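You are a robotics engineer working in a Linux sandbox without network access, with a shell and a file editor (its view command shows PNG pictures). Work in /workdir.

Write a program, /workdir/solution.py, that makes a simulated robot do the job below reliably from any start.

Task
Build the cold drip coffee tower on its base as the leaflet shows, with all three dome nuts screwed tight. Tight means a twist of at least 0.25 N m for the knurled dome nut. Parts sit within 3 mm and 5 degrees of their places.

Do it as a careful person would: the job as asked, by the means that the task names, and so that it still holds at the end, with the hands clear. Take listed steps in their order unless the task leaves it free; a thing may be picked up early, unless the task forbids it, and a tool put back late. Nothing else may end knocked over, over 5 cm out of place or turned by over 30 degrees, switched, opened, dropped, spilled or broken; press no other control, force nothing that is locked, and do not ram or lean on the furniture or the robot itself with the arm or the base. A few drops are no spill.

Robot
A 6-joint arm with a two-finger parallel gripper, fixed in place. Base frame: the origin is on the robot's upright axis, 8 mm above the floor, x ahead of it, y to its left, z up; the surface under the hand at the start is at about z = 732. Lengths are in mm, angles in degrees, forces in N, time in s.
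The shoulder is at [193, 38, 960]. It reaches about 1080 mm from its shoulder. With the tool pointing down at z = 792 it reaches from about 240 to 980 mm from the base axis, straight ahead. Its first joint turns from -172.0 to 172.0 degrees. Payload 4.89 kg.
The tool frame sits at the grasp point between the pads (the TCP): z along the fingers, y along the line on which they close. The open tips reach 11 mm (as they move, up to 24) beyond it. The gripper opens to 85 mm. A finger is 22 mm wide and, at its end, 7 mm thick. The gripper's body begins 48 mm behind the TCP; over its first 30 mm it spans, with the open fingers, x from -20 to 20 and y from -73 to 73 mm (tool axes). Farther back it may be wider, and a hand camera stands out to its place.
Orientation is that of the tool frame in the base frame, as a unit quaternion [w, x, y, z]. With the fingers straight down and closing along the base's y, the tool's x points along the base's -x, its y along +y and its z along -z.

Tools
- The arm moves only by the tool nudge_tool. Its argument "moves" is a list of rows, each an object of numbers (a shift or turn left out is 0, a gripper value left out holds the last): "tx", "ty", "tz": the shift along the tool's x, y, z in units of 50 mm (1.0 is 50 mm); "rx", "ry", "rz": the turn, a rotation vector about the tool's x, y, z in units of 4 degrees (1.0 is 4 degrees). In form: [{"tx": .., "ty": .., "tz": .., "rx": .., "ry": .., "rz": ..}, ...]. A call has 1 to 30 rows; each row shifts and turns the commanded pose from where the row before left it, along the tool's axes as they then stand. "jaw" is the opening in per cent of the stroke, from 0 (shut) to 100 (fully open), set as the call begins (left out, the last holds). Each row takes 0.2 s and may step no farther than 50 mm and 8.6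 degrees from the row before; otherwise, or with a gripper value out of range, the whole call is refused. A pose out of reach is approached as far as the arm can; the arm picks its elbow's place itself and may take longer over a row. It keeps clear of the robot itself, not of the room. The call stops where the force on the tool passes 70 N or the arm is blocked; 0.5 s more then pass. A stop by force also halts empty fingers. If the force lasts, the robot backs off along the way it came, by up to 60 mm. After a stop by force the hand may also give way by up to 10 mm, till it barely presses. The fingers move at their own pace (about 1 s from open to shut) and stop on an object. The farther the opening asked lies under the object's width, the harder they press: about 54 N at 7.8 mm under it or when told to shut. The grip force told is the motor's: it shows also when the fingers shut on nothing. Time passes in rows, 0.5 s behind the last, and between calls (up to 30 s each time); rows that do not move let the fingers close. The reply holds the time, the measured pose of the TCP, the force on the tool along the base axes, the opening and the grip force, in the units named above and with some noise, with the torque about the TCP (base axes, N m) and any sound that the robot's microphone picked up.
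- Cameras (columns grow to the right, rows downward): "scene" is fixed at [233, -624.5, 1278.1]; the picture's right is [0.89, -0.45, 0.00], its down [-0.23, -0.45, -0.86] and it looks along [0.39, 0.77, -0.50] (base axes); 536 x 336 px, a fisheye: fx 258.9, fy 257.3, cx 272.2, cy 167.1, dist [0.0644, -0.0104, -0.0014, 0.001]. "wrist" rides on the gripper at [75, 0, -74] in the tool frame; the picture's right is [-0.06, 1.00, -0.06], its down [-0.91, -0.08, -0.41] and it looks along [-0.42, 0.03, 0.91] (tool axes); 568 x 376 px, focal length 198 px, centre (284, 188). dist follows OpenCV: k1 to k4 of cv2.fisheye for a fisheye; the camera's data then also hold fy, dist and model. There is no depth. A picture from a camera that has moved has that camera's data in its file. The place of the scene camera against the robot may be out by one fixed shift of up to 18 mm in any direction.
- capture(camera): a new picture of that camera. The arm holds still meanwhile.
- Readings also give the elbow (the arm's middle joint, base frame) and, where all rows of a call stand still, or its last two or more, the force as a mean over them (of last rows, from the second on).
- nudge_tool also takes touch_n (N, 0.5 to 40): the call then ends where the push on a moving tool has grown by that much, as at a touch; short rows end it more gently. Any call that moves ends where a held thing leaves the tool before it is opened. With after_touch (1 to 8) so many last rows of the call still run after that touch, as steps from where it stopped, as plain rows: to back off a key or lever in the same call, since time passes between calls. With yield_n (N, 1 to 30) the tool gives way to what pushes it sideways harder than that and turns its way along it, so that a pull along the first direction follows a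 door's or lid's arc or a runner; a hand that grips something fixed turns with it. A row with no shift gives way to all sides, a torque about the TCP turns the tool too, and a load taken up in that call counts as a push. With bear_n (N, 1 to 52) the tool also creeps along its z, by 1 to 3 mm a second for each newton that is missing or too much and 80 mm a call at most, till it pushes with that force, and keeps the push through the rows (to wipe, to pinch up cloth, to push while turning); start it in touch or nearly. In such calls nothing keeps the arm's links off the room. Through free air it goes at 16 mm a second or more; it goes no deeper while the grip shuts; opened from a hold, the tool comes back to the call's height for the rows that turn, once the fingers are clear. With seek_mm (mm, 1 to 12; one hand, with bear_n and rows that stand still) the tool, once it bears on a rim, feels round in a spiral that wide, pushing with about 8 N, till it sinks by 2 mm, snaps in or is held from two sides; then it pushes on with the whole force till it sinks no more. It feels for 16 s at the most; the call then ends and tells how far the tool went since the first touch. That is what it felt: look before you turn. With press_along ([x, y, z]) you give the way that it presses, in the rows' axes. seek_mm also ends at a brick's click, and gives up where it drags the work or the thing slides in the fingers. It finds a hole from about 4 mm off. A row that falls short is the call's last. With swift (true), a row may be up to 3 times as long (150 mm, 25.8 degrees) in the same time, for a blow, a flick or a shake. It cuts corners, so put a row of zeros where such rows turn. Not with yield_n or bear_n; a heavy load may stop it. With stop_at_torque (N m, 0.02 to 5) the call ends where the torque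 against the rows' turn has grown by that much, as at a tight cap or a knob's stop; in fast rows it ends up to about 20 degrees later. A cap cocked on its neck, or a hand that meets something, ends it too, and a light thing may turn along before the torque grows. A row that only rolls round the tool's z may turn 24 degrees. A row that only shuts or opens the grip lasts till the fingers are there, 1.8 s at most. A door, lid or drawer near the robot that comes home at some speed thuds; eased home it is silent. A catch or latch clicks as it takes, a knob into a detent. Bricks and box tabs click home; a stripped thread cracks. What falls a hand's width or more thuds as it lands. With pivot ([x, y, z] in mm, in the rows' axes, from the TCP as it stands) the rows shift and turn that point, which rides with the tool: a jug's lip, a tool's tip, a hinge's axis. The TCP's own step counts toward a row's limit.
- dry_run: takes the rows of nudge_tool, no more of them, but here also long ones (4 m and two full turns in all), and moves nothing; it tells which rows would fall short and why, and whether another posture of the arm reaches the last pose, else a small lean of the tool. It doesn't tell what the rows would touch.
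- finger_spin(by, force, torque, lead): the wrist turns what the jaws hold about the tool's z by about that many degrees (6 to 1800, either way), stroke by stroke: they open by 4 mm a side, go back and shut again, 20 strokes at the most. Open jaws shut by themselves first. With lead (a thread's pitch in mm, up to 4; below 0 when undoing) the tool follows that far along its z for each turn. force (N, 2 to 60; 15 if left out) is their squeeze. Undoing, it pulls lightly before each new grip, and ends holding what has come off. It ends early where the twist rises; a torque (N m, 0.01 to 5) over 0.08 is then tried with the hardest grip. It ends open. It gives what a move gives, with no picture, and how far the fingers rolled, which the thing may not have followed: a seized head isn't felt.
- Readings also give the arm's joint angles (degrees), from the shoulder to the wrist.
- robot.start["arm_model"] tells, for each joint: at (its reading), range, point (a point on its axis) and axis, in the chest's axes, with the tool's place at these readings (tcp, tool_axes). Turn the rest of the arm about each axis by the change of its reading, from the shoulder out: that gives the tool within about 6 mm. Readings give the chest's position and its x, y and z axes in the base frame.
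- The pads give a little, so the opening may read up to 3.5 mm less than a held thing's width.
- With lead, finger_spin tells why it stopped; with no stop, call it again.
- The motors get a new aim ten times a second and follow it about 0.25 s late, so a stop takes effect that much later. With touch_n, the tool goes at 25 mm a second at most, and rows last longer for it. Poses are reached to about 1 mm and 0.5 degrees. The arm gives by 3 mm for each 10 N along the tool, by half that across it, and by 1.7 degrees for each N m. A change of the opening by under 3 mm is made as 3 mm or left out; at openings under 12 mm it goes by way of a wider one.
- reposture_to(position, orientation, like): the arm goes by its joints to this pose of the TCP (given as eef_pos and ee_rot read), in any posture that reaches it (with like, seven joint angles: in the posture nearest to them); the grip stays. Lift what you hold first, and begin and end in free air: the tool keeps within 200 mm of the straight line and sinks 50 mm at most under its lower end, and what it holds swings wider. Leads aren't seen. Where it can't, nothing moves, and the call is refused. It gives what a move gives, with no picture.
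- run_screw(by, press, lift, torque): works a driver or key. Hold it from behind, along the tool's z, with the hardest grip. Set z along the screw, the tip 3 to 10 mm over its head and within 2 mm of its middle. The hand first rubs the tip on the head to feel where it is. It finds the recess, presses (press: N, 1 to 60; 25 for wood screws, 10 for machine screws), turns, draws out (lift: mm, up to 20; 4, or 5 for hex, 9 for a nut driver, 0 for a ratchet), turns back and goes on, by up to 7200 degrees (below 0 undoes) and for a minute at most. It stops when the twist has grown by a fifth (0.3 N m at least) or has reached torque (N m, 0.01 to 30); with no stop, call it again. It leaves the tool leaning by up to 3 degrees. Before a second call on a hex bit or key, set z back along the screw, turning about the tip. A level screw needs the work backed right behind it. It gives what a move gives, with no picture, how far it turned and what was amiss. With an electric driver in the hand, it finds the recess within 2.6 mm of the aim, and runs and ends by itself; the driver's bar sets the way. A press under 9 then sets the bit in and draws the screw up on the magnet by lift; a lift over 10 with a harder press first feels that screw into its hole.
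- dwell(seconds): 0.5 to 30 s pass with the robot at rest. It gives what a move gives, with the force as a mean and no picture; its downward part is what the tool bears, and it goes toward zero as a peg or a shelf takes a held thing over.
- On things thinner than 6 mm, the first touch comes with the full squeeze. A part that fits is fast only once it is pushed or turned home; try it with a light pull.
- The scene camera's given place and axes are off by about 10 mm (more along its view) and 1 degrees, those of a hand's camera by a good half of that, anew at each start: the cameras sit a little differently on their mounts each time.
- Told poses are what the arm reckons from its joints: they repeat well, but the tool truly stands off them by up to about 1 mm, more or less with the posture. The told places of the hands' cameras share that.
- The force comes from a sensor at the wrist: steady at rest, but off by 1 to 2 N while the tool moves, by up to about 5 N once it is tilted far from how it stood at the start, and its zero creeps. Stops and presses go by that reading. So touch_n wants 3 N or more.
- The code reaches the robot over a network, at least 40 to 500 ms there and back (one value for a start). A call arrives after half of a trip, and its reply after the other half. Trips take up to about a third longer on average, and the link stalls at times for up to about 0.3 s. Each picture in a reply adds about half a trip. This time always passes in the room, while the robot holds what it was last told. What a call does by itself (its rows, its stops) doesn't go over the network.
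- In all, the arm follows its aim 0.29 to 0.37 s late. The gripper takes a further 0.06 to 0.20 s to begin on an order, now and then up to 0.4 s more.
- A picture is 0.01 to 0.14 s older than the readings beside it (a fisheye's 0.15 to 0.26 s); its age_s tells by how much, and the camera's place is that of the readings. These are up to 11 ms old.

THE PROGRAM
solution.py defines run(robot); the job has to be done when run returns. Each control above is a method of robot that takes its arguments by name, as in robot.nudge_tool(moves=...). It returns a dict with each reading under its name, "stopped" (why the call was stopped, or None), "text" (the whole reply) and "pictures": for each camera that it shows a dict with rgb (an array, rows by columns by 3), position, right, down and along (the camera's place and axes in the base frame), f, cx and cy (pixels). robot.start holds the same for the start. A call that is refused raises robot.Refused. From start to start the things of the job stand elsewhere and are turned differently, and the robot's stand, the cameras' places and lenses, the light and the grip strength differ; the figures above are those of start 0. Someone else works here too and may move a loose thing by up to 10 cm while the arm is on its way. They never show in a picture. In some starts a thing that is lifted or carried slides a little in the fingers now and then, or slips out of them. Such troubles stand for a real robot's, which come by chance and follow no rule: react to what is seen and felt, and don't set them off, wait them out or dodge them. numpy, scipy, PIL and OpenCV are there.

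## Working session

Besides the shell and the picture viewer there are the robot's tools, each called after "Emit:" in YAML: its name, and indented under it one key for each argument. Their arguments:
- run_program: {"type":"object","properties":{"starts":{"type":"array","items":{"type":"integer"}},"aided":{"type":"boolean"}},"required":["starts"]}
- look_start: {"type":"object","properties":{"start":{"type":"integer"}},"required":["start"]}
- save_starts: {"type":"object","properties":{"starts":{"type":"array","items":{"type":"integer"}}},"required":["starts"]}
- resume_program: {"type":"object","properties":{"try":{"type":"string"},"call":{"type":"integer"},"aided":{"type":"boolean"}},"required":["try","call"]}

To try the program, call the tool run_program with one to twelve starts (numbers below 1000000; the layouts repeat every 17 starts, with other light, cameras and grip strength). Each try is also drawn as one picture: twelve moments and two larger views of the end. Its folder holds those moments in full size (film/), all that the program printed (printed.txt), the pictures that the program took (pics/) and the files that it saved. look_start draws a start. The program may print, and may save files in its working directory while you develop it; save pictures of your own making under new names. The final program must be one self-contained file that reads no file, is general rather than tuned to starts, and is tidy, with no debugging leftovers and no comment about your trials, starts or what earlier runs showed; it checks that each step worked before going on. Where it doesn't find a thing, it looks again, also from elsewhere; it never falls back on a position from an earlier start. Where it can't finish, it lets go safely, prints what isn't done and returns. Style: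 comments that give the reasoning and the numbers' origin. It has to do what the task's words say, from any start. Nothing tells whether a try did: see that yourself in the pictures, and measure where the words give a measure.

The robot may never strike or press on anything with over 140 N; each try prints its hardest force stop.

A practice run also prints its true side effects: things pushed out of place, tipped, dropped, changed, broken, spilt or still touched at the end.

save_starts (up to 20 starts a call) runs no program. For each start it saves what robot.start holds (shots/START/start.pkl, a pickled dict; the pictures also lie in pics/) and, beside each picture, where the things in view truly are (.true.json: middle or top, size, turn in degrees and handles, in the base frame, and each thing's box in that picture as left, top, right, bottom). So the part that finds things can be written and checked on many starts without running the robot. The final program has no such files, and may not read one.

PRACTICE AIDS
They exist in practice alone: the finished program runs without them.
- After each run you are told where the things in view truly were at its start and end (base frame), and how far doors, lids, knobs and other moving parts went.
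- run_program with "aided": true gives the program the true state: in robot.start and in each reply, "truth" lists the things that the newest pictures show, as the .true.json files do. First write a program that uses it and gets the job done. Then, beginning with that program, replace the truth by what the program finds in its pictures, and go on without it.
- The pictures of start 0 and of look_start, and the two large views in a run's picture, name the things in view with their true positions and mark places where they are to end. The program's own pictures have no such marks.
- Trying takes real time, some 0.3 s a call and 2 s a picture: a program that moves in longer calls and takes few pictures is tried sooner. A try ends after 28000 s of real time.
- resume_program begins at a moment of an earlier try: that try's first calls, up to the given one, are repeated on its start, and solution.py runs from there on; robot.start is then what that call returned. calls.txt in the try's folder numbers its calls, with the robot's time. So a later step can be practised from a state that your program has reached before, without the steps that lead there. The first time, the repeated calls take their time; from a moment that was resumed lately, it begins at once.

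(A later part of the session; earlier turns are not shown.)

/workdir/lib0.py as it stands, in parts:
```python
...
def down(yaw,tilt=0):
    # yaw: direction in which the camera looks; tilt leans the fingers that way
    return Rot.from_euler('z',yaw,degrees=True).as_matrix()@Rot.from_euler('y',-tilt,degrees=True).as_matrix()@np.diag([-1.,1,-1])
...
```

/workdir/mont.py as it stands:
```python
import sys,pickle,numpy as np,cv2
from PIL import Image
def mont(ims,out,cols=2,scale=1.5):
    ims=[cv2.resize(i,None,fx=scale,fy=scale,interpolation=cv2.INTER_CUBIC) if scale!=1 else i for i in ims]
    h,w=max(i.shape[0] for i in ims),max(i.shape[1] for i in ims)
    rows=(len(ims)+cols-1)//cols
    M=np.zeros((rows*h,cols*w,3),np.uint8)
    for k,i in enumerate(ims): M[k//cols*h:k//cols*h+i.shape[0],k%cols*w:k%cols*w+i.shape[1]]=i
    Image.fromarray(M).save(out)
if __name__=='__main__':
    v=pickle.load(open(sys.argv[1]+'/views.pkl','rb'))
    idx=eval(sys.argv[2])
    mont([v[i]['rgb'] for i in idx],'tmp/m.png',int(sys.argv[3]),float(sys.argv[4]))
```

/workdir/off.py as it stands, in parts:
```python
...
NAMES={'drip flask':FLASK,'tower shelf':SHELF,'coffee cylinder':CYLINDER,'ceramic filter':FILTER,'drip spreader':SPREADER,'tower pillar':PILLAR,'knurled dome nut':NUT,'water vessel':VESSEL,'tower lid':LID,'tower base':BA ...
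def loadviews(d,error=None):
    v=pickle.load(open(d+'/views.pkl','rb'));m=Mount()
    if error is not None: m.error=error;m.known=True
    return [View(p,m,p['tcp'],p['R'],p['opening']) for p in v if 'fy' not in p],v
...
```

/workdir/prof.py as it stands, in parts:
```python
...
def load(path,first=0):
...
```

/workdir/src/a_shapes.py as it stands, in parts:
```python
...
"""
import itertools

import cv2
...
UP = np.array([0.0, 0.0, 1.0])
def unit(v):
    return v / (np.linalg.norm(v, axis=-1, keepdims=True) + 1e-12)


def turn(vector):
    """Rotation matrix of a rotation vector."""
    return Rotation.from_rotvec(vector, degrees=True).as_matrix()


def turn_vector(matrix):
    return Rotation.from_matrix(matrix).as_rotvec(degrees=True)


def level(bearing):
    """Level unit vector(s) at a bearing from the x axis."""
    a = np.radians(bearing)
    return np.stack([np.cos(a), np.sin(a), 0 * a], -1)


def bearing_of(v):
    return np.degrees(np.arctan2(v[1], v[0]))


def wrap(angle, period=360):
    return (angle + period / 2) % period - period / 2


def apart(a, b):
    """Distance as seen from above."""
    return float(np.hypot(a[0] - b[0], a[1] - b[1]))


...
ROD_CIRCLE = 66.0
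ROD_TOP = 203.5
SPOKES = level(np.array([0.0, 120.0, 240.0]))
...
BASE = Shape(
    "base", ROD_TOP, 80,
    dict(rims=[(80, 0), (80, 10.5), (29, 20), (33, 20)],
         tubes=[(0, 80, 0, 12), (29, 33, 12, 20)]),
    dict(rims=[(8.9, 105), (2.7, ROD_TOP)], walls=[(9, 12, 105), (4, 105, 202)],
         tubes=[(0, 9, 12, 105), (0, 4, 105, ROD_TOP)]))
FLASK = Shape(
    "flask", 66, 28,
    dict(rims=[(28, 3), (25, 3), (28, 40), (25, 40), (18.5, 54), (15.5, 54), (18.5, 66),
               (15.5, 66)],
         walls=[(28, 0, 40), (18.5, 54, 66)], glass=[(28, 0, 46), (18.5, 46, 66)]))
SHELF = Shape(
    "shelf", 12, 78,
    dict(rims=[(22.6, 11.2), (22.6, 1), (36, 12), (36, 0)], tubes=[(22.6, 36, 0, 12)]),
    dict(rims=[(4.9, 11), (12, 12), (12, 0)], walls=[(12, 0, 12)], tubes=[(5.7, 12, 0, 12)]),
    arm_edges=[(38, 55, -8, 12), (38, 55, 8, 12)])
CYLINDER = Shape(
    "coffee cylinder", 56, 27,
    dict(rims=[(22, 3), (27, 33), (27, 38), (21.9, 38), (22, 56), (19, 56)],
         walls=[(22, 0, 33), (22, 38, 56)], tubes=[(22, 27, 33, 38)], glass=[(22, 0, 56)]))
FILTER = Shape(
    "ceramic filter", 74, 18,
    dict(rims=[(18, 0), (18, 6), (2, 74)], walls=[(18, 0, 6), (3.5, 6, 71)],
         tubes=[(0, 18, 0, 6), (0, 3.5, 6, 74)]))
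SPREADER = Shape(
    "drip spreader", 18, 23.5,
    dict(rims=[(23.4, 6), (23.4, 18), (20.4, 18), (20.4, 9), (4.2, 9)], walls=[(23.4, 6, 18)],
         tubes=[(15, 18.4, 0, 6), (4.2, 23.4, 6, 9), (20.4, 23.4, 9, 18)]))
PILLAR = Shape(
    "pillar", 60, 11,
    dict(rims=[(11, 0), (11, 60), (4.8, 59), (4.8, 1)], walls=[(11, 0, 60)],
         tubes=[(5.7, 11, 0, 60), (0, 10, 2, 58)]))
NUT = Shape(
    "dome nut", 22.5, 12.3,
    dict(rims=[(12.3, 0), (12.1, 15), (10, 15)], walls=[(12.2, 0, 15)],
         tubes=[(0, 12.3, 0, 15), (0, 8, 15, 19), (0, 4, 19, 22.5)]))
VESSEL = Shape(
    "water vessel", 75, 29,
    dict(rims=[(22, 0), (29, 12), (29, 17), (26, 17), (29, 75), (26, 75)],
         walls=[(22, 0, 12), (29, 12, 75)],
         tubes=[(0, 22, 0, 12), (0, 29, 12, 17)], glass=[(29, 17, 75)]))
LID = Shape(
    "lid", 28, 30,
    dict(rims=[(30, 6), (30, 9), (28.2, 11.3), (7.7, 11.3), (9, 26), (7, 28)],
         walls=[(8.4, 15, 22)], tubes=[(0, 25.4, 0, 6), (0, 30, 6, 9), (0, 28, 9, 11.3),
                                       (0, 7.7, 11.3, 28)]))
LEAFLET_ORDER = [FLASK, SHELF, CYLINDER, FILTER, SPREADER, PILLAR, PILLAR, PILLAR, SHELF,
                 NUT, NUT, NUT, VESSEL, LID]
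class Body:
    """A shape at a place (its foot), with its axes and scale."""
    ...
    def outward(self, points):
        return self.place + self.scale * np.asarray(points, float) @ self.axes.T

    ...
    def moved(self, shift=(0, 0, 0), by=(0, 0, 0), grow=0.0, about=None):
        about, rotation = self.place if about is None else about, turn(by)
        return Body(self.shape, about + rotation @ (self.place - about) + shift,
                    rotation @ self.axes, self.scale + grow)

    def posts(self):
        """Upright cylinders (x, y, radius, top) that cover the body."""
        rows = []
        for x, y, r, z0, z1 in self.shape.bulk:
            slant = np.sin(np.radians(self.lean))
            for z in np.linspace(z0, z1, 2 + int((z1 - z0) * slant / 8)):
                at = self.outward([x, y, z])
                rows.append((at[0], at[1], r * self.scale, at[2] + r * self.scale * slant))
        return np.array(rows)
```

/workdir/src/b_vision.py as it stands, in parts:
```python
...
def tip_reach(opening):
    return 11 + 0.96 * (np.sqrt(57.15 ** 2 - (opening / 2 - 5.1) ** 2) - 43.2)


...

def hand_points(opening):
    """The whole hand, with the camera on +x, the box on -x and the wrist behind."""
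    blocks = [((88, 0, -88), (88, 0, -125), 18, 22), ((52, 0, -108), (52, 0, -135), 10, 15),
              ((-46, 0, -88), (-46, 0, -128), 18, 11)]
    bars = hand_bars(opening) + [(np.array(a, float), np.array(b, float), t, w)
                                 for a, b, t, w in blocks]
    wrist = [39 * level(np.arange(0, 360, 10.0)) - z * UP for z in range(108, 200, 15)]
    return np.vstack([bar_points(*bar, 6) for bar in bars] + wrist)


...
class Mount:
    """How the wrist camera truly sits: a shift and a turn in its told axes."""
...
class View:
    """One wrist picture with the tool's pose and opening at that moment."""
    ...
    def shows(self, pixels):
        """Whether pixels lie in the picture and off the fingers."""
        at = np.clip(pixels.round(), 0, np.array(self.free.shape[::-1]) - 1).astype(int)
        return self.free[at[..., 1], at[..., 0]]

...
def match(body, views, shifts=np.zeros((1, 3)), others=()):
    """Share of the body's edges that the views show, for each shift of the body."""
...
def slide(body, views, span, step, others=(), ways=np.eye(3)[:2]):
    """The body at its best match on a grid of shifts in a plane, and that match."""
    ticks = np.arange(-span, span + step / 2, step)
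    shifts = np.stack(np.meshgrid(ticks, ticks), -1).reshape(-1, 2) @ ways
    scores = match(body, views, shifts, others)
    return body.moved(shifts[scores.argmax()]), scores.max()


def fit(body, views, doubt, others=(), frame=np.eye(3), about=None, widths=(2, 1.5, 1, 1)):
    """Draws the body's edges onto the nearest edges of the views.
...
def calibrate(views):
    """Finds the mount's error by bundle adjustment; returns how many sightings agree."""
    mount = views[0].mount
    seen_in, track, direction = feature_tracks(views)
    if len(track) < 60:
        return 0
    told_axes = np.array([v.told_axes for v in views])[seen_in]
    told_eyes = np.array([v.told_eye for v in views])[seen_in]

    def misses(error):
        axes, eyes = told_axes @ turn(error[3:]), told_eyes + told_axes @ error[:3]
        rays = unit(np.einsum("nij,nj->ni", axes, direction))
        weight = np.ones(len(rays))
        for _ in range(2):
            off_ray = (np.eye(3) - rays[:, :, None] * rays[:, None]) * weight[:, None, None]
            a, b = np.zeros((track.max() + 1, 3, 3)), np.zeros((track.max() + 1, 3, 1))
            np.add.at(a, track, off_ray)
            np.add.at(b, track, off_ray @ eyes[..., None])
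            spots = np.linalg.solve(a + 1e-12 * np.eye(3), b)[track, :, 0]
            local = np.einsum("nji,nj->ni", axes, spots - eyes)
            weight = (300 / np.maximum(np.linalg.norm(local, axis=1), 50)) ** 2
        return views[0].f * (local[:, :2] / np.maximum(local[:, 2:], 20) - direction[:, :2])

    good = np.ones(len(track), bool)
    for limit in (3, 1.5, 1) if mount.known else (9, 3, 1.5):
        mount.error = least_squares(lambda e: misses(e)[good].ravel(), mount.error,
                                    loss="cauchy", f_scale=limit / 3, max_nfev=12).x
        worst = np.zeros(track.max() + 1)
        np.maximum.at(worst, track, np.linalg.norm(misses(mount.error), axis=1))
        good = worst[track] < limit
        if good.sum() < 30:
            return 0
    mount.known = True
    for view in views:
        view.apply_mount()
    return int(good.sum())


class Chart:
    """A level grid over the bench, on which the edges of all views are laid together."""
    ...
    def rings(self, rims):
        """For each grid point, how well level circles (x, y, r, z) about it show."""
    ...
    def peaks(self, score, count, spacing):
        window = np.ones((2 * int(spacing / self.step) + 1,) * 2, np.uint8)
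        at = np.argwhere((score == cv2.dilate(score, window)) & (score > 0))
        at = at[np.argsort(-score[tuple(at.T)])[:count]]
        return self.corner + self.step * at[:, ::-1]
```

```bash
cd /workdir && python3 - <<'E'
import pickle,numpy as np
np.set_printoptions(suppress=True,precision=1)
for s in [0,1,2,5,8,13,17,18,25,35,1701,500003]:
    d=pickle.load(open(f'shots/{s}/start.pkl','rb'));m=d['arm_model'];P=np.array(m['point']);A=np.array(m['axis']);L=A[1]
    fl=lambda v:np.linalg.norm(v-(v@L)*L)
    print(s,d['chest position'],P[0],np.array([(P[6]-P[0])@L,fl(P[3]-P[1]),fl(P[4]-P[3]),(P[6]-P[5])@A[5],(np.array(m['tcp'])-P[5])@A[6]]),m['range'][6])
E
cat > src/c_arm.py <<'E'


# --------------------------------------------------------------------------
# The arm
# --------------------------------------------------------------------------

class Setback(Exception):
    """A step did not work out; the job looks again and tries anew."""


def hand(heading, tilt=0.0):
    """Tool axes with the camera looking towards heading and the fingers leaning that way."""
    return turn(heading * UP) @ turn([0, -tilt, 0]) @ np.diag([-1.0, 1, -1])


def heading_of(tool):
    return bearing_of(np.cross(tool[:, 1], UP) - tool[:, 0])


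def gap(points, radii, posts):
    """Least distance from balls to upright posts (x, y, radius, top), told up to 40 mm."""
    reach = np.max(radii) + 40
    low, high = points.min(0) - reach, points.max(0) + reach
    posts = posts[(posts[:, :2] + posts[:, 2:3] > low[:2]).all(1)
                  & (posts[:, :2] - posts[:, 2:3] < high[:2]).all(1) & (posts[:, 3] > low[2])]
    least = 40.0
    for x, y, radius, top in posts:
        out = np.sqrt((points[:, 0] - x) ** 2 + (points[:, 1] - y) ** 2) - radius
        over = points[:, 2] - top
        distance = np.where((out > 0) & (over > 0), np.sqrt(out ** 2 + over ** 2),
                            np.maximum(out, over))
        least = min(least, (distance - radii).min())
    return least


class Arm:
    """Moves the tool between poses (TCP, axes) in the base frame and keeps its readings."""

    STROKE = 85.1
    LINK_RADIUS = 42  # the forearm and the wrist housings, as the scene camera shows them

    def __init__(self, robot):
        self.robot, self.mount = robot, Mount()
        self.read(robot.start)
        model = robot.start["arm_model"]
        points, axes = np.array(model["point"]), np.array(model["axis"])
        self.shoulder = points[0] + robot.start["chest position"]
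        self.sideways = (points[6] - points[0]) @ axes[1]
        self.upper, self.fore = (np.linalg.norm(np.cross(points[b] - points[a], axes[1]))
                                 for a, b in ((1, 3), (3, 4)))
        self.wrist = abs((points[6] - points[5]) @ axes[5])
        self.hand = (model["tcp"] - points[5]) @ axes[6]
        self.roll_limit = model["range"][6][1]

    def read(self, reply):
        w, x, y, z = reply["ee_rot"]
        self.tcp, self.tool = np.array(reply["eef_pos"]), Rotation.from_quat([x, y, z, w]).as_matrix()
        self.opening, self.reply = reply["opening"], reply
        return reply

    @property
    def pose(self):
        return self.tcp, self.tool

    def bearing(self, place):
        return bearing_of(place - self.shoulder)

    def joints(self, tcp, tool):
        """The bearing of the arm's plane, and the wrist's three corners from the hand back."""
        last = tcp - self.hand * tool[:, 2]
        plane = self.bearing(last) - np.degrees(
            np.arcsin(min(1, self.sideways / apart(last, self.shoulder))))
        left = level(plane + 90)
        middle = last - self.wrist * unit(np.cross(tool[:, 2], left))
        return plane, last, middle, middle - self.sideways * left

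    def spare(self, tcp, tool):
        """How much farther the elbow could stretch at a pose."""
        return self.upper + self.fore - np.linalg.norm(self.joints(tcp, tool)[3] - self.shoulder)

    def roll(self, tcp, tool):
        """The hand's heading against the arm's plane, which the last joint has to make."""
        return wrap(heading_of(tool) - self.joints(tcp, tool)[0])

    def reaches(self, tcp, tool, spare=6):
        return self.spare(tcp, tool) >= spare and abs(self.roll(tcp, tool)) < self.roll_limit - 12

    def drawn_in(self, tcp, tool, spare=6):
        """The pose, taken towards the robot as far as is needed to reach it."""
        inward = -level(self.bearing(tcp))
        for _ in range(20):
            short = spare - self.spare(tcp, tool)
            if short <= 0:
                break
            tcp = tcp + inward * (short + 0.1)
        return tcp, tool

    def links(self, tcp, tool):
        """Points along the forearm and the wrist."""
        plane, last, middle, first = self.joints(tcp, tool)
        span = min(np.linalg.norm(first - self.shoulder), self.upper + self.fore)
        out, left = unit(first - self.shoulder), level(plane + 90)
        along = (span ** 2 + self.upper ** 2 - self.fore ** 2) / (2 * span)
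        elbow = (self.shoulder + along * out
                 + np.sqrt(max(self.upper ** 2 - along ** 2, 0)) * np.cross(out, left))
        pieces = [(elbow, first, 20), (first - 20 * left, middle, 9), (middle, last, 6),
                  (last - 20 * tool[:, 2], last + 50 * tool[:, 2], 5)]
        return np.vstack([np.linspace(a, b, n) for a, b, n in pieces])

    def between(self, start, end, shares):
        """Poses on the straight way. The hand turns the way round that its last joint allows."""
        (p0, r0), (p1, r1) = start, end
        h0 = heading_of(r0)
        swing = (self.roll(*end) - self.roll(*start)
                 + wrap(self.joints(*end)[0] - self.joints(*start)[0]))
        lean0, lean1 = turn(-h0 * UP) @ r0, turn(-(h0 + swing) * UP) @ r1
        change = turn_vector(lean0.T @ lean1)
        return [(p0 + s * (p1 - p0), turn((h0 + s * swing) * UP) @ lean0 @ turn(s * change))
                for s in shares]

    def line(self, start, end, step=36.0):
        """One pose for each row of a straight move, with short rows to start and to stop."""
        poses = self.between(start, end, np.linspace(0, 1, 5))
        angle = sum(np.linalg.norm(turn_vector(a[1].T @ b[1])) for a, b in zip(poses, poses[1:]))
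        need = max(np.linalg.norm(end[0] - start[0]) / step, angle / 7.5)
        paces = [0.35] + [1] * int(np.ceil(max(need - 0.7, 0))) + [0.35]
        return self.between(start, end, np.cumsum(paces) / sum(paces))

    def follow(self, poses, **options):
        """Runs through poses, a row each, and rests; returns why it stopped, if it did."""
        rows, (tcp, tool) = [], self.pose
        for next_tcp, next_tool in poses:
            step = np.r_[(next_tcp - tcp) @ tool / 50, turn_vector(tool.T @ next_tool) / 4]
            rows.append(dict(zip(("tx", "ty", "tz", "rx", "ry", "rz"), step.tolist())))
            tcp, tool = next_tcp, next_tool
        rows.append({})
        for first in range(0, len(rows), 30):
            reply = self.read(self.robot.nudge_tool(moves=rows[first:first + 30], **options))
            if reply["stopped"]:
                return reply["stopped"]
        return None

    def settle(self, tcp, tool):
        """Takes out what is left over after a move."""
        for _ in range(3):
            if (np.linalg.norm(tcp - self.tcp) < 0.25
                    and np.linalg.norm(turn_vector(tool.T @ self.tool)) < 0.25):
                break
            self.follow(self.line(self.pose, (tcp, tool)))

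    def feel(self, tcp, step, force=5.0):
        """Goes straight to a place in rows of that length; tells whether something stopped it."""
        count = max(1, int(np.ceil(np.linalg.norm(tcp - self.tcp) / step)))
        poses = [(at, self.tool) for at in np.linspace(self.tcp, tcp, count + 1)[1:]]
        return self.follow(poses, touch_n=force)

    def jaws(self, opening):
        jaw = float(np.clip(100 * opening / self.STROKE, 0, 100))
        rows = 4 + int(abs(opening - self.opening) / 17)  # 17 mm a row, after up to 0.6 s of delay
        self.read(self.robot.nudge_tool(moves=[{}] * rows, jaw=jaw))

    def look(self):
        picture = self.robot.capture(camera="wrist")["pictures"]["wrist"]
        return View(picture, self.mount, self.tcp, self.tool, self.opening)
E
cat > src/d_job.py <<'E'


# --------------------------------------------------------------------------
# Telling the parts from the neighbouring kits' look-alikes
# --------------------------------------------------------------------------

# Bounds on logarithms of: brightness against the bench; red/green and green/blue
# against the grey base plate; and the spread of the brightness round the part.
WALNUT = [(-1.3, -0.15), (0.1, 0.5), (0.05, 0.6), (0, 0.2)]
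BRASS = [(-0.9, 0.5), (0.02, 0.4), (0.28, 3), (0, 0.3)]
DOMED_BRASS = [(-1.8, -0.3), (0.1, 0.5), (0.55, 3), (0.17, 1)]
PALE = [(-0.45, 0.9), (-0.07, 0.06), (-0.1, 0.2), (0, 0.22)]
CLEAR = [(-0.35, 0.12), (-0.08, 0.06), (0, 0.28), (0, 0.13)]
# The circle (r, z) on each part where its material shows from above.
MATERIALS = {FLASK: (12, 30, CLEAR), SHELF: (29, 12, WALNUT), CYLINDER: (24.5, 38, BRASS),
             FILTER: (11, 6, PALE), SPREADER: (17, 9, PALE), PILLAR: (8, 60, WALNUT),
             NUT: (7, 19, DOMED_BRASS), VESSEL: (16, 17, BRASS), LID: (19, 11.3, WALNUT)}


def tones(body, views, r, z):
    """Log colours round a circle on a body: views by points by channels."""
    found = []
    for view in views:
        pixels = view.pixels(body.outward(r * level(np.arange(0, 360, 20.0)) + z * UP))
        if view.shows(pixels).all():
            found.append(cv2.remap(view.rgb, pixels[None].astype(np.float32), None,
                                   cv2.INTER_LINEAR)[0])
    return np.log(np.array(found, float) + 8)


def best_views(views, place, count):
    showing = [v for v in views if v.shows(v.pixels(place))]
    return sorted(showing, key=lambda v: np.linalg.norm(v.eye - place))[:count]


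# --------------------------------------------------------------------------
# Grips and seats
# --------------------------------------------------------------------------

# Where the pads take each part: its width there, how low they may reach, and where that band ends.
BANDS = {FLASK: (37, 55, 66), CYLINDER: (44, 41, 56), FILTER: (7, 56.5, 72),
         SPREADER: (47, 7.5, 18), PILLAR: (22, 36, 60), NUT: (24.4, 2, 15),
         VESSEL: (58, 52, 75), LID: (18, 14, 28)}
# The shelf is taken by the wall of its ring, 13.4 mm thick. The flat inner pad meets the
# hollow with its edges, 19.7 mm from the middle, so the grip is 16.3 mm wide.
SHELF_WALL = (16.3, 2, 12)
SHELF_EYE = (24, 2, 12)

# Heights over the bench for each step of the leaflet: where the part's foot first meets the
# tower, and where it comes to rest.
SEATS = [(20, 12), (ROD_TOP, 105), (117, 84), (140, 87), (152, 134),
         *[(ROD_TOP, 117)] * 3, (ROD_TOP, 177), *[(ROD_TOP, 189)] * 3, (189, 177), (252, 246)]


class Grip:
    """A hold on a standing part: the tool's pose, and the width between the pads."""

    def __init__(self, body, band, heading, tilt, spot=(0, 0, 0)):
        self.width, lowest, highest = np.array(band) * body.scale
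        self.heading, self.tilt, self.tool = heading, tilt, hand(heading, tilt)
        sin, cos = np.sin(np.radians(abs(tilt))), np.cos(np.radians(tilt))
        tips = lowest + 11 * sin  # a leaning pad reaches lowest with its corner
        inset = max(highest - tips, 0) / 2
        self.tcp = (body.outward(spot) + (tips + inset * cos) * UP
                    - (tip_reach(self.width) - inset) * self.tool[:, 2])

    @property
    def pose(self):
        return self.tcp, self.tool


def carried(body, start, end):
    """Where a held body is after the tool has gone from one pose to another."""
    rotation = end[1] @ start[1].T
    return Body(body.shape, end[0] + rotation @ (body.place - start[0]), rotation @ body.axes,
                body.scale)


def setting_pose(body, pose, goal, heading):
    """The tool's pose that stands a body, now held at pose, at goal, near that heading."""
    swing = np.cross(body.axes[:, 2], UP)
    rotation = turn(unit(swing) * body.lean)
    spin = wrap(heading - heading_of(rotation @ pose[1]))
    if not body.shape.round:
        spin += wrap(bearing_of(goal.axes[:, 0]) - bearing_of(rotation @ body.axes[:, 0]) - spin, 120)
    rotation = turn(spin * UP) @ rotation
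    return goal.place + rotation @ (pose[0] - body.place), rotation @ pose[1]


def raised(pose, height):
    return pose[0] + height * UP, pose[1]


# --------------------------------------------------------------------------
# The job
# --------------------------------------------------------------------------

class Job:
    BENCH = 740  # the task gives 732, and the robot's stand differs by about 1 cm

    def __init__(self, robot):
        self.arm = Arm(robot)
        self.base = None
        self.built, self.loose = [], []
        self.strangers = np.zeros((0, 4))  # posts over whatever else stands on the bench
        self.held = None  # the body in the fingers, and the tool's pose at which it is so
        self.bench_tone = self.grey_tone = None

    # ---- keeping clear ----

    def posts(self, but=None):
        bodies = [b for b in [self.base] + self.built + self.loose if b is not None and b is not but]
        return np.vstack([self.strangers] + [b.posts() for b in bodies])

    def clearance(self, pose, opening, posts):
        tcp, tool = pose
        return min(gap(tcp + hand_points(round(opening)) @ tool.T, 0, posts),
                   gap(self.arm.links(tcp, tool), Arm.LINK_RADIUS + 5, posts))

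    def in_hand(self, pose=None):
        return carried(*self.held, pose or self.arm.pose)

    def route(self, start, end, opening):
        """Rows from pose to pose: straight if that is clear, else up, over and down."""
        arm, posts = self.arm, self.posts()

        def room(pose):
            least = self.clearance(pose, opening, posts)
            if self.held:
                least = min(least, gap(self.in_hand(pose).outward(self.held[0].shape.points), 0, posts))
            return least

        enough = min(20, room(start) - 1, room(end) - 1)
        spare = min(6, arm.spare(*start), arm.spare(*end))
        ways = [[]]
        top = max(start[0][2], end[0][2])
        for aside, rise in itertools.product((0, 90, -90), (0, 50, 110, 180, 250)):
            ways.append([(np.r_[p[:2], top + rise] + aside * level(arm.bearing(p) + 90) * (p[2] < top), r)
                         for p, r in (start, end)])
            if aside:
                ways[-1] = [raised(start, 30)] + ways[-1] + [raised(end, 30)]
        best = (-np.inf, None)
        for way in ways:
            corners, rows = [start] + way + [end], []
            for a, b in zip(corners, corners[1:]):
                if np.linalg.norm(a[0] - b[0]) > 0.01 or not way or not np.allclose(a[1], b[1]):
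                    rows += [arm.drawn_in(*pose, spare) for pose in arm.line(a, b, 30)]
            least = np.inf
            for before, pose in zip([start] + rows, rows):
                # Away from its ends, where it runs fast, a way has to leave more room.
                far = min(np.linalg.norm(pose[0] - start[0]), np.linalg.norm(pose[0] - end[0])) > 110
                halfway = arm.between(before, pose, [0.5])[0]
                least = min(least, min(room(pose), room(halfway)) - (20 if far else enough))
                if least < best[0]:
                    break
            if least >= 0:
                return rows
            if least > best[0]:
                best = (least, rows)
        if best[0] < 3 - max(enough, 8):
            raise Setback("no clear way")
        return best[1]

    def travel(self, pose):
        stopped = self.arm.follow(self.route(self.arm.pose, pose, self.arm.opening))
        if stopped:
            raise Setback("stopped on the way: " + stopped)

    # ---- finding things ----

    def over_bench(self, bearing, distance, height, twist=0):
        """A picture from high enough to pass over the tower and the leaflets (260 mm)."""
        place = self.arm.shoulder + distance * level(bearing)
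        self.travel(self.arm.drawn_in(np.r_[place[:2], self.BENCH + height], hand(bearing + twist)))
        return self.arm.look()

    def spot_base(self, views):
        """Where the base's plate and ring show best, each view on its own, and how well."""
        total = 0
        for view in views:
            chart = Chart([view], self.arm.shoulder, 1200, 4.0)
            score = np.max([chart.rings(np.array([[0, 0, 80 * k, self.BENCH + 10]]))
                            + 0.5 * chart.rings(np.array([[0, 0, 31 * k, self.BENCH + 18]]))
                            for k in (0.9, 0.95, 1, 1.05, 1.1)], 0)
            # Before calibration the views disagree by about 10 mm.
            spread = cv2.dilate(np.maximum(score, 0) ** 2, np.ones((5, 5)))
            total = total + cv2.GaussianBlur(spread, (0, 0), 1.5)
        return np.r_[chart.peaks(total, 1, 60)[0], self.BENCH], total.max()

    def bench_views(self, centre):
        """Two rows of pictures over the kit. The twists move the fingers' blind spots about."""
        height = 300 if len(self.built) < 13 else 350
        return [self.over_bench(self.arm.bearing(centre) + side, distance, height, twist)
                for side, distance, twist in ((-32, 500, 0), (-16, 500, 25), (0, 500, -25),
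                                              (16, 500, 25), (32, 500, 0), (30, 780, -20),
                                              (15, 780, 20), (-15, 780, -20), (-30, 780, 20))]

    def base_views(self, centre):
        """Pictures from all round the base: large turns and tilts show the mount's error."""
        views = []
        for side, tilt in ((-130, 0), (-70, 0), (-50, 30), (0, 30), (50, 30), (0, 0), (70, 0), (130, 0)):
            heading = self.arm.bearing(centre) + side
            tcp = centre + 290 * UP - 3 * tilt * level(heading)
            self.travel(self.arm.drawn_in(tcp, hand(heading, tilt)))
            views.append(self.arm.look())
        return views

    def measure_base(self, views, centre):
        chart, trials = Chart(views, centre, 115, 1.5), []
        for z, k in itertools.product(self.BENCH + np.arange(-32, 33, 4), np.arange(0.86, 1.15, 0.02)):
            score = chart.rings(np.array([[0, 0, 80 * k, z + 8], [0, 0, 29 * k, z + 20],
                                          [0, 0, 33 * k, z + 20]]))
            trials.append((score.max(), k, *chart.peaks(score, 1, 10)[0], z))
        _, scale, *place = max(trials)
        base = max((Body(BASE, place, turn(a * UP), scale) for a in range(0, 120, 2)),
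                   key=lambda b: match(b, views)[0])
        return fit(base, views, (5, 5, 5, 0, 0, 5, 0.05), widths=(4, 3, 2, 2, 1.5, 1, 1))

    def get_bearings(self):
        """Finds the base, calibrates the camera and finds the parts."""
        views = []
        for bearings in ((25, -5, -35, -65), (-95, -50, -20, 10, 55, 85)):
            views += [self.over_bench(bearing, 620, 390) for bearing in bearings]
            centre, score = self.spot_base(views)
            if score < 0.6:  # the base scores 1 to 2, other round things under 0.5
                continue
            views += self.bench_views(centre) + self.base_views(centre)
            if min(len(calibrate(views)) for _ in range(2)) < 20:
                continue
            base = self.measure_base(views[-8:], centre)
            if match(base, views[-8:])[0] > 0.5:
                self.base = base
                self.bench_tone = np.median(tones(base, views, 100, 0), (0, 1))
                self.grey_tone = np.median(tones(base, views, 48, 12), (0, 1))
                self.find_parts(views)
                self.find_strangers(views)
                return
        raise Setback("the base is not to be seen")

    def merit(self, body, views):
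        """How well the body's edges match, less what speaks against its material."""
        r, z, bounds = MATERIALS[body.shape]
        merit, seen = match(body, views)[0], tones(body, views, r, z)
        if len(seen):
            tone = np.median(seen, (0, 1))
            red, green, blue = tone - self.grey_tone
            looks = np.array([(tone - self.bench_tone).mean(), red - green, green - blue,
                              np.median(seen.mean(2).std(1))])
            merit -= np.abs(looks - np.clip(looks, *np.transpose(bounds))) @ [0.5, 2, 1, 2]
        return merit

    def find_parts(self, views):
        """Lists the standing parts that are still to be built in."""
        bench, scale = self.base.place[2], self.base.scale
        chart, wanted = Chart(views, self.base.place, 560, 2.0), LEAFLET_ORDER[len(self.built):]
        self.loose = []
        # The plainest parts claim their places first, the faint glass last.
        for shape in (SHELF, PILLAR, LID, FILTER, SPREADER, CYLINDER, NUT, VESSEL, FLASK):
            if shape not in wanted:
                continue
            rims = scale * shape.rims[(shape.rims[:, 3] > 2) & (shape.rims[:, 2] > 4)
                                      & ~shape.rims[:, :2].any(1)]
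            rims[:, 3] = bench + 3 * np.round(rims[:, 3] / 3)  # so that shapes share their fields
            found = []
            for x, y in chart.peaks(chart.rings(rims), 16, 12):
                body = Body(shape, (x, y, bench), np.eye(3), scale)
                near = best_views(views, body.middle, 8)
                if len(near) < 2:
                    continue
                if not shape.round:
                    body = max((body.moved(by=a * UP) for a in range(0, 120, 2)),
                               key=lambda b: match(b, near[:3])[0])
                body = slide(body, near, 2, 1)[0]
                # A kit lies round its own base; the neighbours' parts begin some 350 mm off.
                remote = max(apart(body.place, self.base.place) - 350, 0) / 1000
                found.append((self.merit(body, near) - remote, body))
            missing = wanted.count(shape)
            for merit, body in sorted(found, key=lambda f: -f[0]):
                taken = any(apart(body.place, b.place) < min(b.shape.radius, 36) + 8
                            for b in self.loose) or apart(body.place, self.base.place) < 80 * scale
                if missing and not taken and merit > (0.18 if shape in (FLASK, VESSEL) else 0.42):
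                    self.loose.append(body)
                    missing -= 1

    def find_strangers(self, views):
        """Posts over all spots that stand above the bench and belong to no part of the kit."""
        spots = calibrate(views)
        spots = spots[(spots[:, 2] > self.base.place[2] + 10) & (spots[:, 2] < self.base.place[2] + 265)]
        for body in [self.base] + self.loose:
            spots = spots[np.hypot(*(spots - body.place).T[:2]) > body.shape.radius * body.scale + 25]
        cells = {tuple(spot[:2] // 25): spot for spot in spots[np.argsort(spots[:, 2])]}
        self.strangers = np.array([(x, y, 10, z) for x, y, z in cells.values()]).reshape(-1, 4)

    def recheck_base(self, views, others):
        """Follows the base, and all on it, to where these views show it. This also takes out
        the arm's own error in the posture in which it is about to work."""
        old = self.base
        self.base = fit(old, views, (2, 2, 0.7, 0.1, 0.1, 1, 0), others,
                        about=old.outward(150 * UP), widths=(3, 2, 1.5, 1, 1))
        self.built = [carried(b, (old.place, old.axes), (self.base.place, self.base.axes))
                      for b in self.built]

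    # ---- planning ----

    def goal(self):
        """The next part at its place on the tower, and how far above that it meets the tower."""
        step = len(self.built)
        shape, (entry, seat) = LEAFLET_ORDER[step], SEATS[step]
        place = self.base.outward(seat * UP)
        if shape in (PILLAR, NUT):
            # The farthest rod first, so that the camera never hangs over a finished one.
            rods = [at for at in self.base.outward(ROD_CIRCLE * SPOKES + seat * UP)
                    if not any(b.shape is shape and apart(b.place, at) < 20 for b in self.built)]
            place = max(rods, key=lambda at: apart(at, self.arm.shoulder))
        elif shape not in (FLASK, SHELF):
            bearer = {CYLINDER: 1, FILTER: 2, SPREADER: 2, VESSEL: 8, LID: 12}[shape]
            place[:2] = self.built[bearer].place[:2]
        axes = turn(bearing_of(self.base.axes[:, 0]) * UP)
        return Body(shape, place, axes, self.base.scale), (entry - seat) * self.base.scale

    def grips(self, body, tilt, by_eye=False):
        headings = self.arm.bearing(body.place) + np.arange(-120, 121, 15)
        if body.shape is not SHELF:
            return [Grip(body, BANDS[body.shape], h, tilt) for h in headings]
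        spokes = [(bearing_of(body.axes @ spoke), spoke) for spoke in SPOKES]
        if by_eye:
            return [Grip(body, SHELF_EYE, bearing + 180 + skew, tilt, ROD_CIRCLE * spoke)
                    for bearing, spoke in spokes for skew in (-15, 0, 15, 165, 180, 195)]
        return [Grip(body, SHELF_WALL, bearing + side, tilt, -27.9 * spoke)
                for bearing, spoke in spokes for side in (-90, 90)]

    def grip_cost(self, pose, opening, lift, posts):
        """Smaller for a pose with more room and less twist; infinite if it can't be had."""
        spare = min(self.arm.spare(*pose), self.arm.spare(*raised(pose, lift)))
        if not self.arm.reaches(*pose, 1.5) or spare < 1.5:
            return np.inf
        room = self.clearance(pose, opening, posts)
        if room < 1:
            return np.inf
        return 60 / min(room, 15) + 30 / min(spare, 15) + abs(self.arm.roll(*pose) - 8) / 60

    def plan(self, body, goal, lift, by_eye=False):
        """The best grip that serves both to take the body and to stand it at goal:
        (cost, grip, heading at the goal)."""
        posts, best = self.posts(but=body), (np.inf, None, None)
        first = bearing_of(goal.axes[:, 0])
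        headings = [h for h in first + np.arange(0, 360, 10 if body.shape.round else 120)
                    if not body.shape.round or abs(wrap(h - self.arm.bearing(goal.place))) < 125]
        for tilt in (0, 2, 4, 6, 8, 11, 14, 18, 22, 26, 30, 35, 40, 45):
            if tilt / 5 + 12 > best[0]:
                break
            takes = [(self.grip_cost(g.pose, g.width + 16, 30, posts), g)
                     for g in self.grips(body, tilt, by_eye)]
            takes = sorted((t for t in takes if t[0] < np.inf), key=lambda t: t[0])
            for (cost, grip), heading in itertools.product(takes[:1 if body.shape.round else 6], headings):
                pose = setting_pose(body, grip.pose, goal, heading)
                cost += self.grip_cost(pose, grip.width + 8, lift, posts) + tilt / 5
                if cost < best[0]:
                    best = (cost, grip, heading_of(pose[1]))
        return best
E
python3 - <<'E'
s=open('/workdir/src/b_vision.py').read()
s=s.replace('def hand_points(opening):','@functools.cache\ndef hand_points(opening):')
s=s.replace('''"""Finds the mount's error by bundle adjustment; returns how many sightings agree."""''','''"""Finds the mount's error by bundle adjustment; returns the well-seen spots in the room."""''')
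s=s.replace('''        return 0
    told_axes''','''        return np.zeros((0, 3))
    told_axes''').replace('''            return 0
    mount.known''','''            return np.zeros((0, 3))
    mount.known''')
s=s.replace("def misses(error):","def triangulate(error):")
s=s.replace("return views[0].f * (local[:, :2] / np.maximum(local[:, 2:], 20) - direction[:, :2])","return spots, views[0].f * (local[:, :2] / np.maximum(local[:, 2:], 20) - direction[:, :2])")
s=s.replace("misses(e)[good]","triangulate(e)[1][good]").replace('''        worst = np.zeros(track.max() + 1)
        np.maximum.at(worst, track, np.linalg.norm(misses(mount.error), axis=1))''','''        spots, misses = triangulate(mount.error)
        worst = np.zeros(track.max() + 1)
        np.maximum.at(worst, track, np.linalg.norm(misses, axis=1))''').replace("return int(good.sum())","return np.unique(spots[good & (np.bincount(track)[track] > 3)], axis=0)")
open('/workdir/src/b_vision.py','w').write(s)
s=open('/workdir/src/a_shapes.py').read()
s=s.replace("import itertools\n","import functools\nimport itertools\n")
s=s.replace('''        rows = []
        for x, y, r, z0, z1 in self.shape.bulk:
            slant = np.sin(np.radians(self.lean))
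            for z in np.linspace(z0, z1, 2 + int((z1 - z0) * slant / 8)):''','''        rows, slant = [], np.sin(np.radians(self.lean))
        for x, y, r, z0, z1 in self.shape.bulk:
            for z in np.linspace(z1, z0, (self.lean > 5) + 1 + int((z1 - z0) * slant / 8)):''')
open('/workdir/src/a_shapes.py','w').write(s)
E
cat > t6.py <<'E'
from off import *
import json
class Fake:
    start=pickle.load(open('shots/0/start.pkl','rb'))
BASES={0:(920,-145,-139),1:(829,-117,-163),2:(896,-119,-135),3:(792,-344,None),4:(955,28,None),5:(830,-62,-141),6:(907,-63,-171),7:(814,-69,-111),8:(615,-538,-138),9:(804,-34,-161),10:(845,17,-68),11:(968,-136,None),12:(919,-112,-130),13:(714,-281,-122),14:(850,-146,-117),15:(948,-136,None),16:(964,-188,None)}
def layout(L):
    j=Job(Fake());T=json.load(open(f'shots/{L}/pics/000_scene.true.json'))['things']
    k=[o for o in T if o['name']=='tower shelf'][0]['size'][0]/138.4;z=T[0]['foot_top_z'][0]
    x,y,a=BASES[L]
    if a is None:
        V,v=loadviews(glob.glob(f'runs/00[78]_start{102+L}')[0]);b=max((slide(Body(BASE,(x,y,z),turn(a*UP),k),V[1:2],12,2) for a in range(0,120,3)),key=lambda t:t[1])[0];a=bearing_of(b.axes[:,0])-90
    j.base=Body(BASE,(x,y,z),turn((a+90)*UP),k)
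    j.loose=[Body(NAMES[o['name']],np.r_[o['centre'][:2],z]-(16.5*k*level(o['yaw']+90.) if 'shelf' in o['name'] else 0),turn((o['yaw']+90)*UP),k) for o in T if o['name'] in NAMES and o['name']!='tower base']
    return j
if __name__=='__main__':
  for L in range(17):
    t=time.time();j=layout(L);line='%d D%d y%d '%(L,apart(j.base.place,j.arm.shoulder),wrap(bearing_of(j.base.axes[:,0])-j.arm.bearing(j.base.place),120))
    for shape in LEAFLET_ORDER:
        g,lift=j.goal();c=[b for b in j.loose if b.shape is shape]
        if c:
            b=min(c,key=lambda b:apart(b.place,j.arm.shoulder));cost,grip,h=j.plan(b,g,lift+15)
            if grip: line+='%s %d/%d '%(shape.name[-3:],grip.tilt,cost)
            else:
                cost,grip,h=j.plan(b,b.moved((600,300,0)-b.place*[1,1,0]),20,True);line+='**%s %s** '%(shape.name[-3:],grip and '%d/%d'%(grip.tilt,cost))
            j.loose.remove(b)
        j.built.append(g)
    print(line,round(time.time()-t))
E
python3 t6.py
```

```text
0 [0.1, -0.1, 959.9] [60.  0.  0.] [ 134.   425.   391.9 -100.   242.1] [-175.0, 175.0]
1 [-0.0, 0.0, 960.1] [60.  0.  0.] [ 134.   425.   392.1 -100.   242. ] [-175.0, 175.0]
2 [-0.1, -0.1, 960.0] [60.  0.  0.] [ 134.  425.  392. -100.  242.] [-175.0, 175.0]
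5 [-0.0, 0.0, 959.9] [60.  0.  0.] [ 133.8  425.   392.  -100.1  242.1] [-175.0, 175.0]
8 [0.0, 0.1, 960.0] [60.  0.  0.] [ 133.9  425.   392.1 -100.   242. ] [-175.0, 175.0]
13 [0.2, 0.2, 959.9] [60.  0.  0.] [134.  425.  391.9 -99.9 242. ] [-175.0, 175.0]
17 [-0.1, -0.2, 960.1] [60.  0.  0.] [ 133.9  425.   392.  -100.   242.1] [-175.0, 175.0]
18 [0.1, 0.1, 960.1] [60.  0.  0.] [ 134.   425.   392.1 -100.   242. ] [-175.0, 175.0]
25 [-0.2, 0.1, 959.8] [60.  0.  0.] [ 134.  425.  392. -100.  242.] [-175.0, 175.0]
35 [0.0, 0.0, 960.0] [60.  0.  0.] [ 134.   425.   392.  -100.1  242.1] [-175.0, 175.0]
1701 [-0.1, 0.0, 960.0] [60.  0.  0.] [ 134.1  425.   391.9 -100.   242.1] [-175.0, 175.0]
500003 [-0.3, 0.0, 960.0] [60.  0.  0.] [ 134.   425.   392.1 -100.   242. ] [-175.0, 175.0]
0 D872 y-39 ask 2/16 elf 0/12 der 0/14 ter 0/25 der 2/17 lar 14/16 lar 6/14 lar 18/18 **elf 45/25** nut 11/20 nut 8/20 nut 8/20 sel 4/12 lid 6/16  3
1 D777 y55 ask 4/17 elf 0/12 der 0/14 ter 0/26 der 0/17 lar 0/13 lar 0/13 lar 0/13 elf 8/16 nut 8/20 nut 8/19 nut 8/19 sel 0/12 lid 0/15  4
2 D844 y-36 ask 2/14 elf 0/12 der 0/14 ter 0/24 der 6/18 lar 11/15 lar 2/13 lar 0/13 elf 0/13 nut 8/19 nut 8/19 nut 8/19 sel 0/12 lid 2/15  3
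3 D808 y-52 ask 2/16 elf 0/12 der 0/14 ter 0/25 der 2/18 lar 0/13 lar 0/13 lar 0/13 elf 18/17 nut 8/20 nut 8/20 nut 8/20 sel 0/12 lid 0/15  4
4 D895 y-49 ask 2/15 elf 4/13 der 4/15 ter 6/25 der 4/17 lar 18/17 lar 14/16 lar 0/13 elf 14/15 nut 14/21 nut 11/20 nut 8/19 sel 8/13 lid 11/17  4
5 D772 y-46 ask 2/14 elf 0/13 der 0/14 ter 0/24 der 0/17 lar 0/13 lar 0/13 lar 0/13 **elf 40/21** nut 0/20 nut 6/19 nut 8/19 sel 0/12 lid 0/15  4
6 D849 y43 ask 2/15 elf 0/12 der 0/14 ter 0/25 der 2/18 lar 11/15 lar 4/14 lar 0/13 elf 30/19 nut 8/19 nut 8/19 nut 8/19 sel 14/14 lid 2/15  4
7 D757 y-15 ask 4/20 elf 0/12 der 0/15 ter 0/26 der 0/18 lar 0/13 lar 0/13 lar 0/14 elf 11/15 nut 8/19 nut 8/19 nut 8/19 sel 0/12 lid 0/15  5
8 D772 y-3 ask 2/13 elf 0/13 der 0/14 ter 0/24 der 0/17 lar 0/13 lar 0/13 lar 0/13 elf 0/14 nut 8/20 nut 8/20 nut 8/20 sel 0/12 lid 0/14  4
9 D744 y51 ask 2/13 elf 8/14 der 0/14 ter 0/24 der 0/17 lar 0/13 lar 0/13 lar 0/13 elf 2/19 nut 6/19 nut 6/19 nut 6/19 sel 0/12 lid 0/14  4
10 D785 y20 ask 4/17 elf 0/12 der 0/15 ter 0/25 der 0/18 lar 0/13 lar 0/13 lar 0/13 elf 0/12 nut 8/20 nut 8/20 nut 8/20 sel 0/12 lid 0/15  4
11 D918 y-3 ask 4/15 elf 14/17 der 11/17 ter 11/27 der 8/18 lar 30/19 lar 8/15 lar 6/14 elf 30/20 nut 26/22 nut 8/19 sel 14/14 lid 18/18  3
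12 D866 y-32 ask 4/20 elf 0/12 der 0/15 ter 0/26 der 11/19 lar 11/16 lar 2/14 lar 0/13 elf 45/32 nut 11/20 nut 8/19 nut 8/20 sel 2/12 lid 4/16  4
13 D711 y-8 ask 2/15 elf 0/12 der 0/14 ter 0/25 der 0/17 lar 0/13 lar 0/13 lar 0/13 elf 0/12 nut 8/20 nut 8/20 nut 8/20 sel 0/12 lid 0/15  4
14 D803 y-16 ask 2/17 elf 0/12 der 0/14 ter 0/25 der 0/17 lar 2/14 lar 0/13 lar 0/14 elf 45/39 nut 8/19 nut 8/19 nut 8/19 sel 0/12 lid 0/15  4
15 D898 y11 ask 2/13 elf 8/15 der 4/15 ter 6/25 der 4/17 lar 26/18 lar 6/14 lar 2/13 elf 26/17 nut 22/21 nut 6/19 **nut None** sel 11/14 lid 14/17  3
16 D923 y8 ask 4/16 elf 14/18 der 11/17 ter 11/27 der 8/19 lar 30/19 lar 11/15 lar 6/14 elf 35/19 nut 26/21 nut 8/19 nut 8/19 sel 14/14 lid 18/18  3
```

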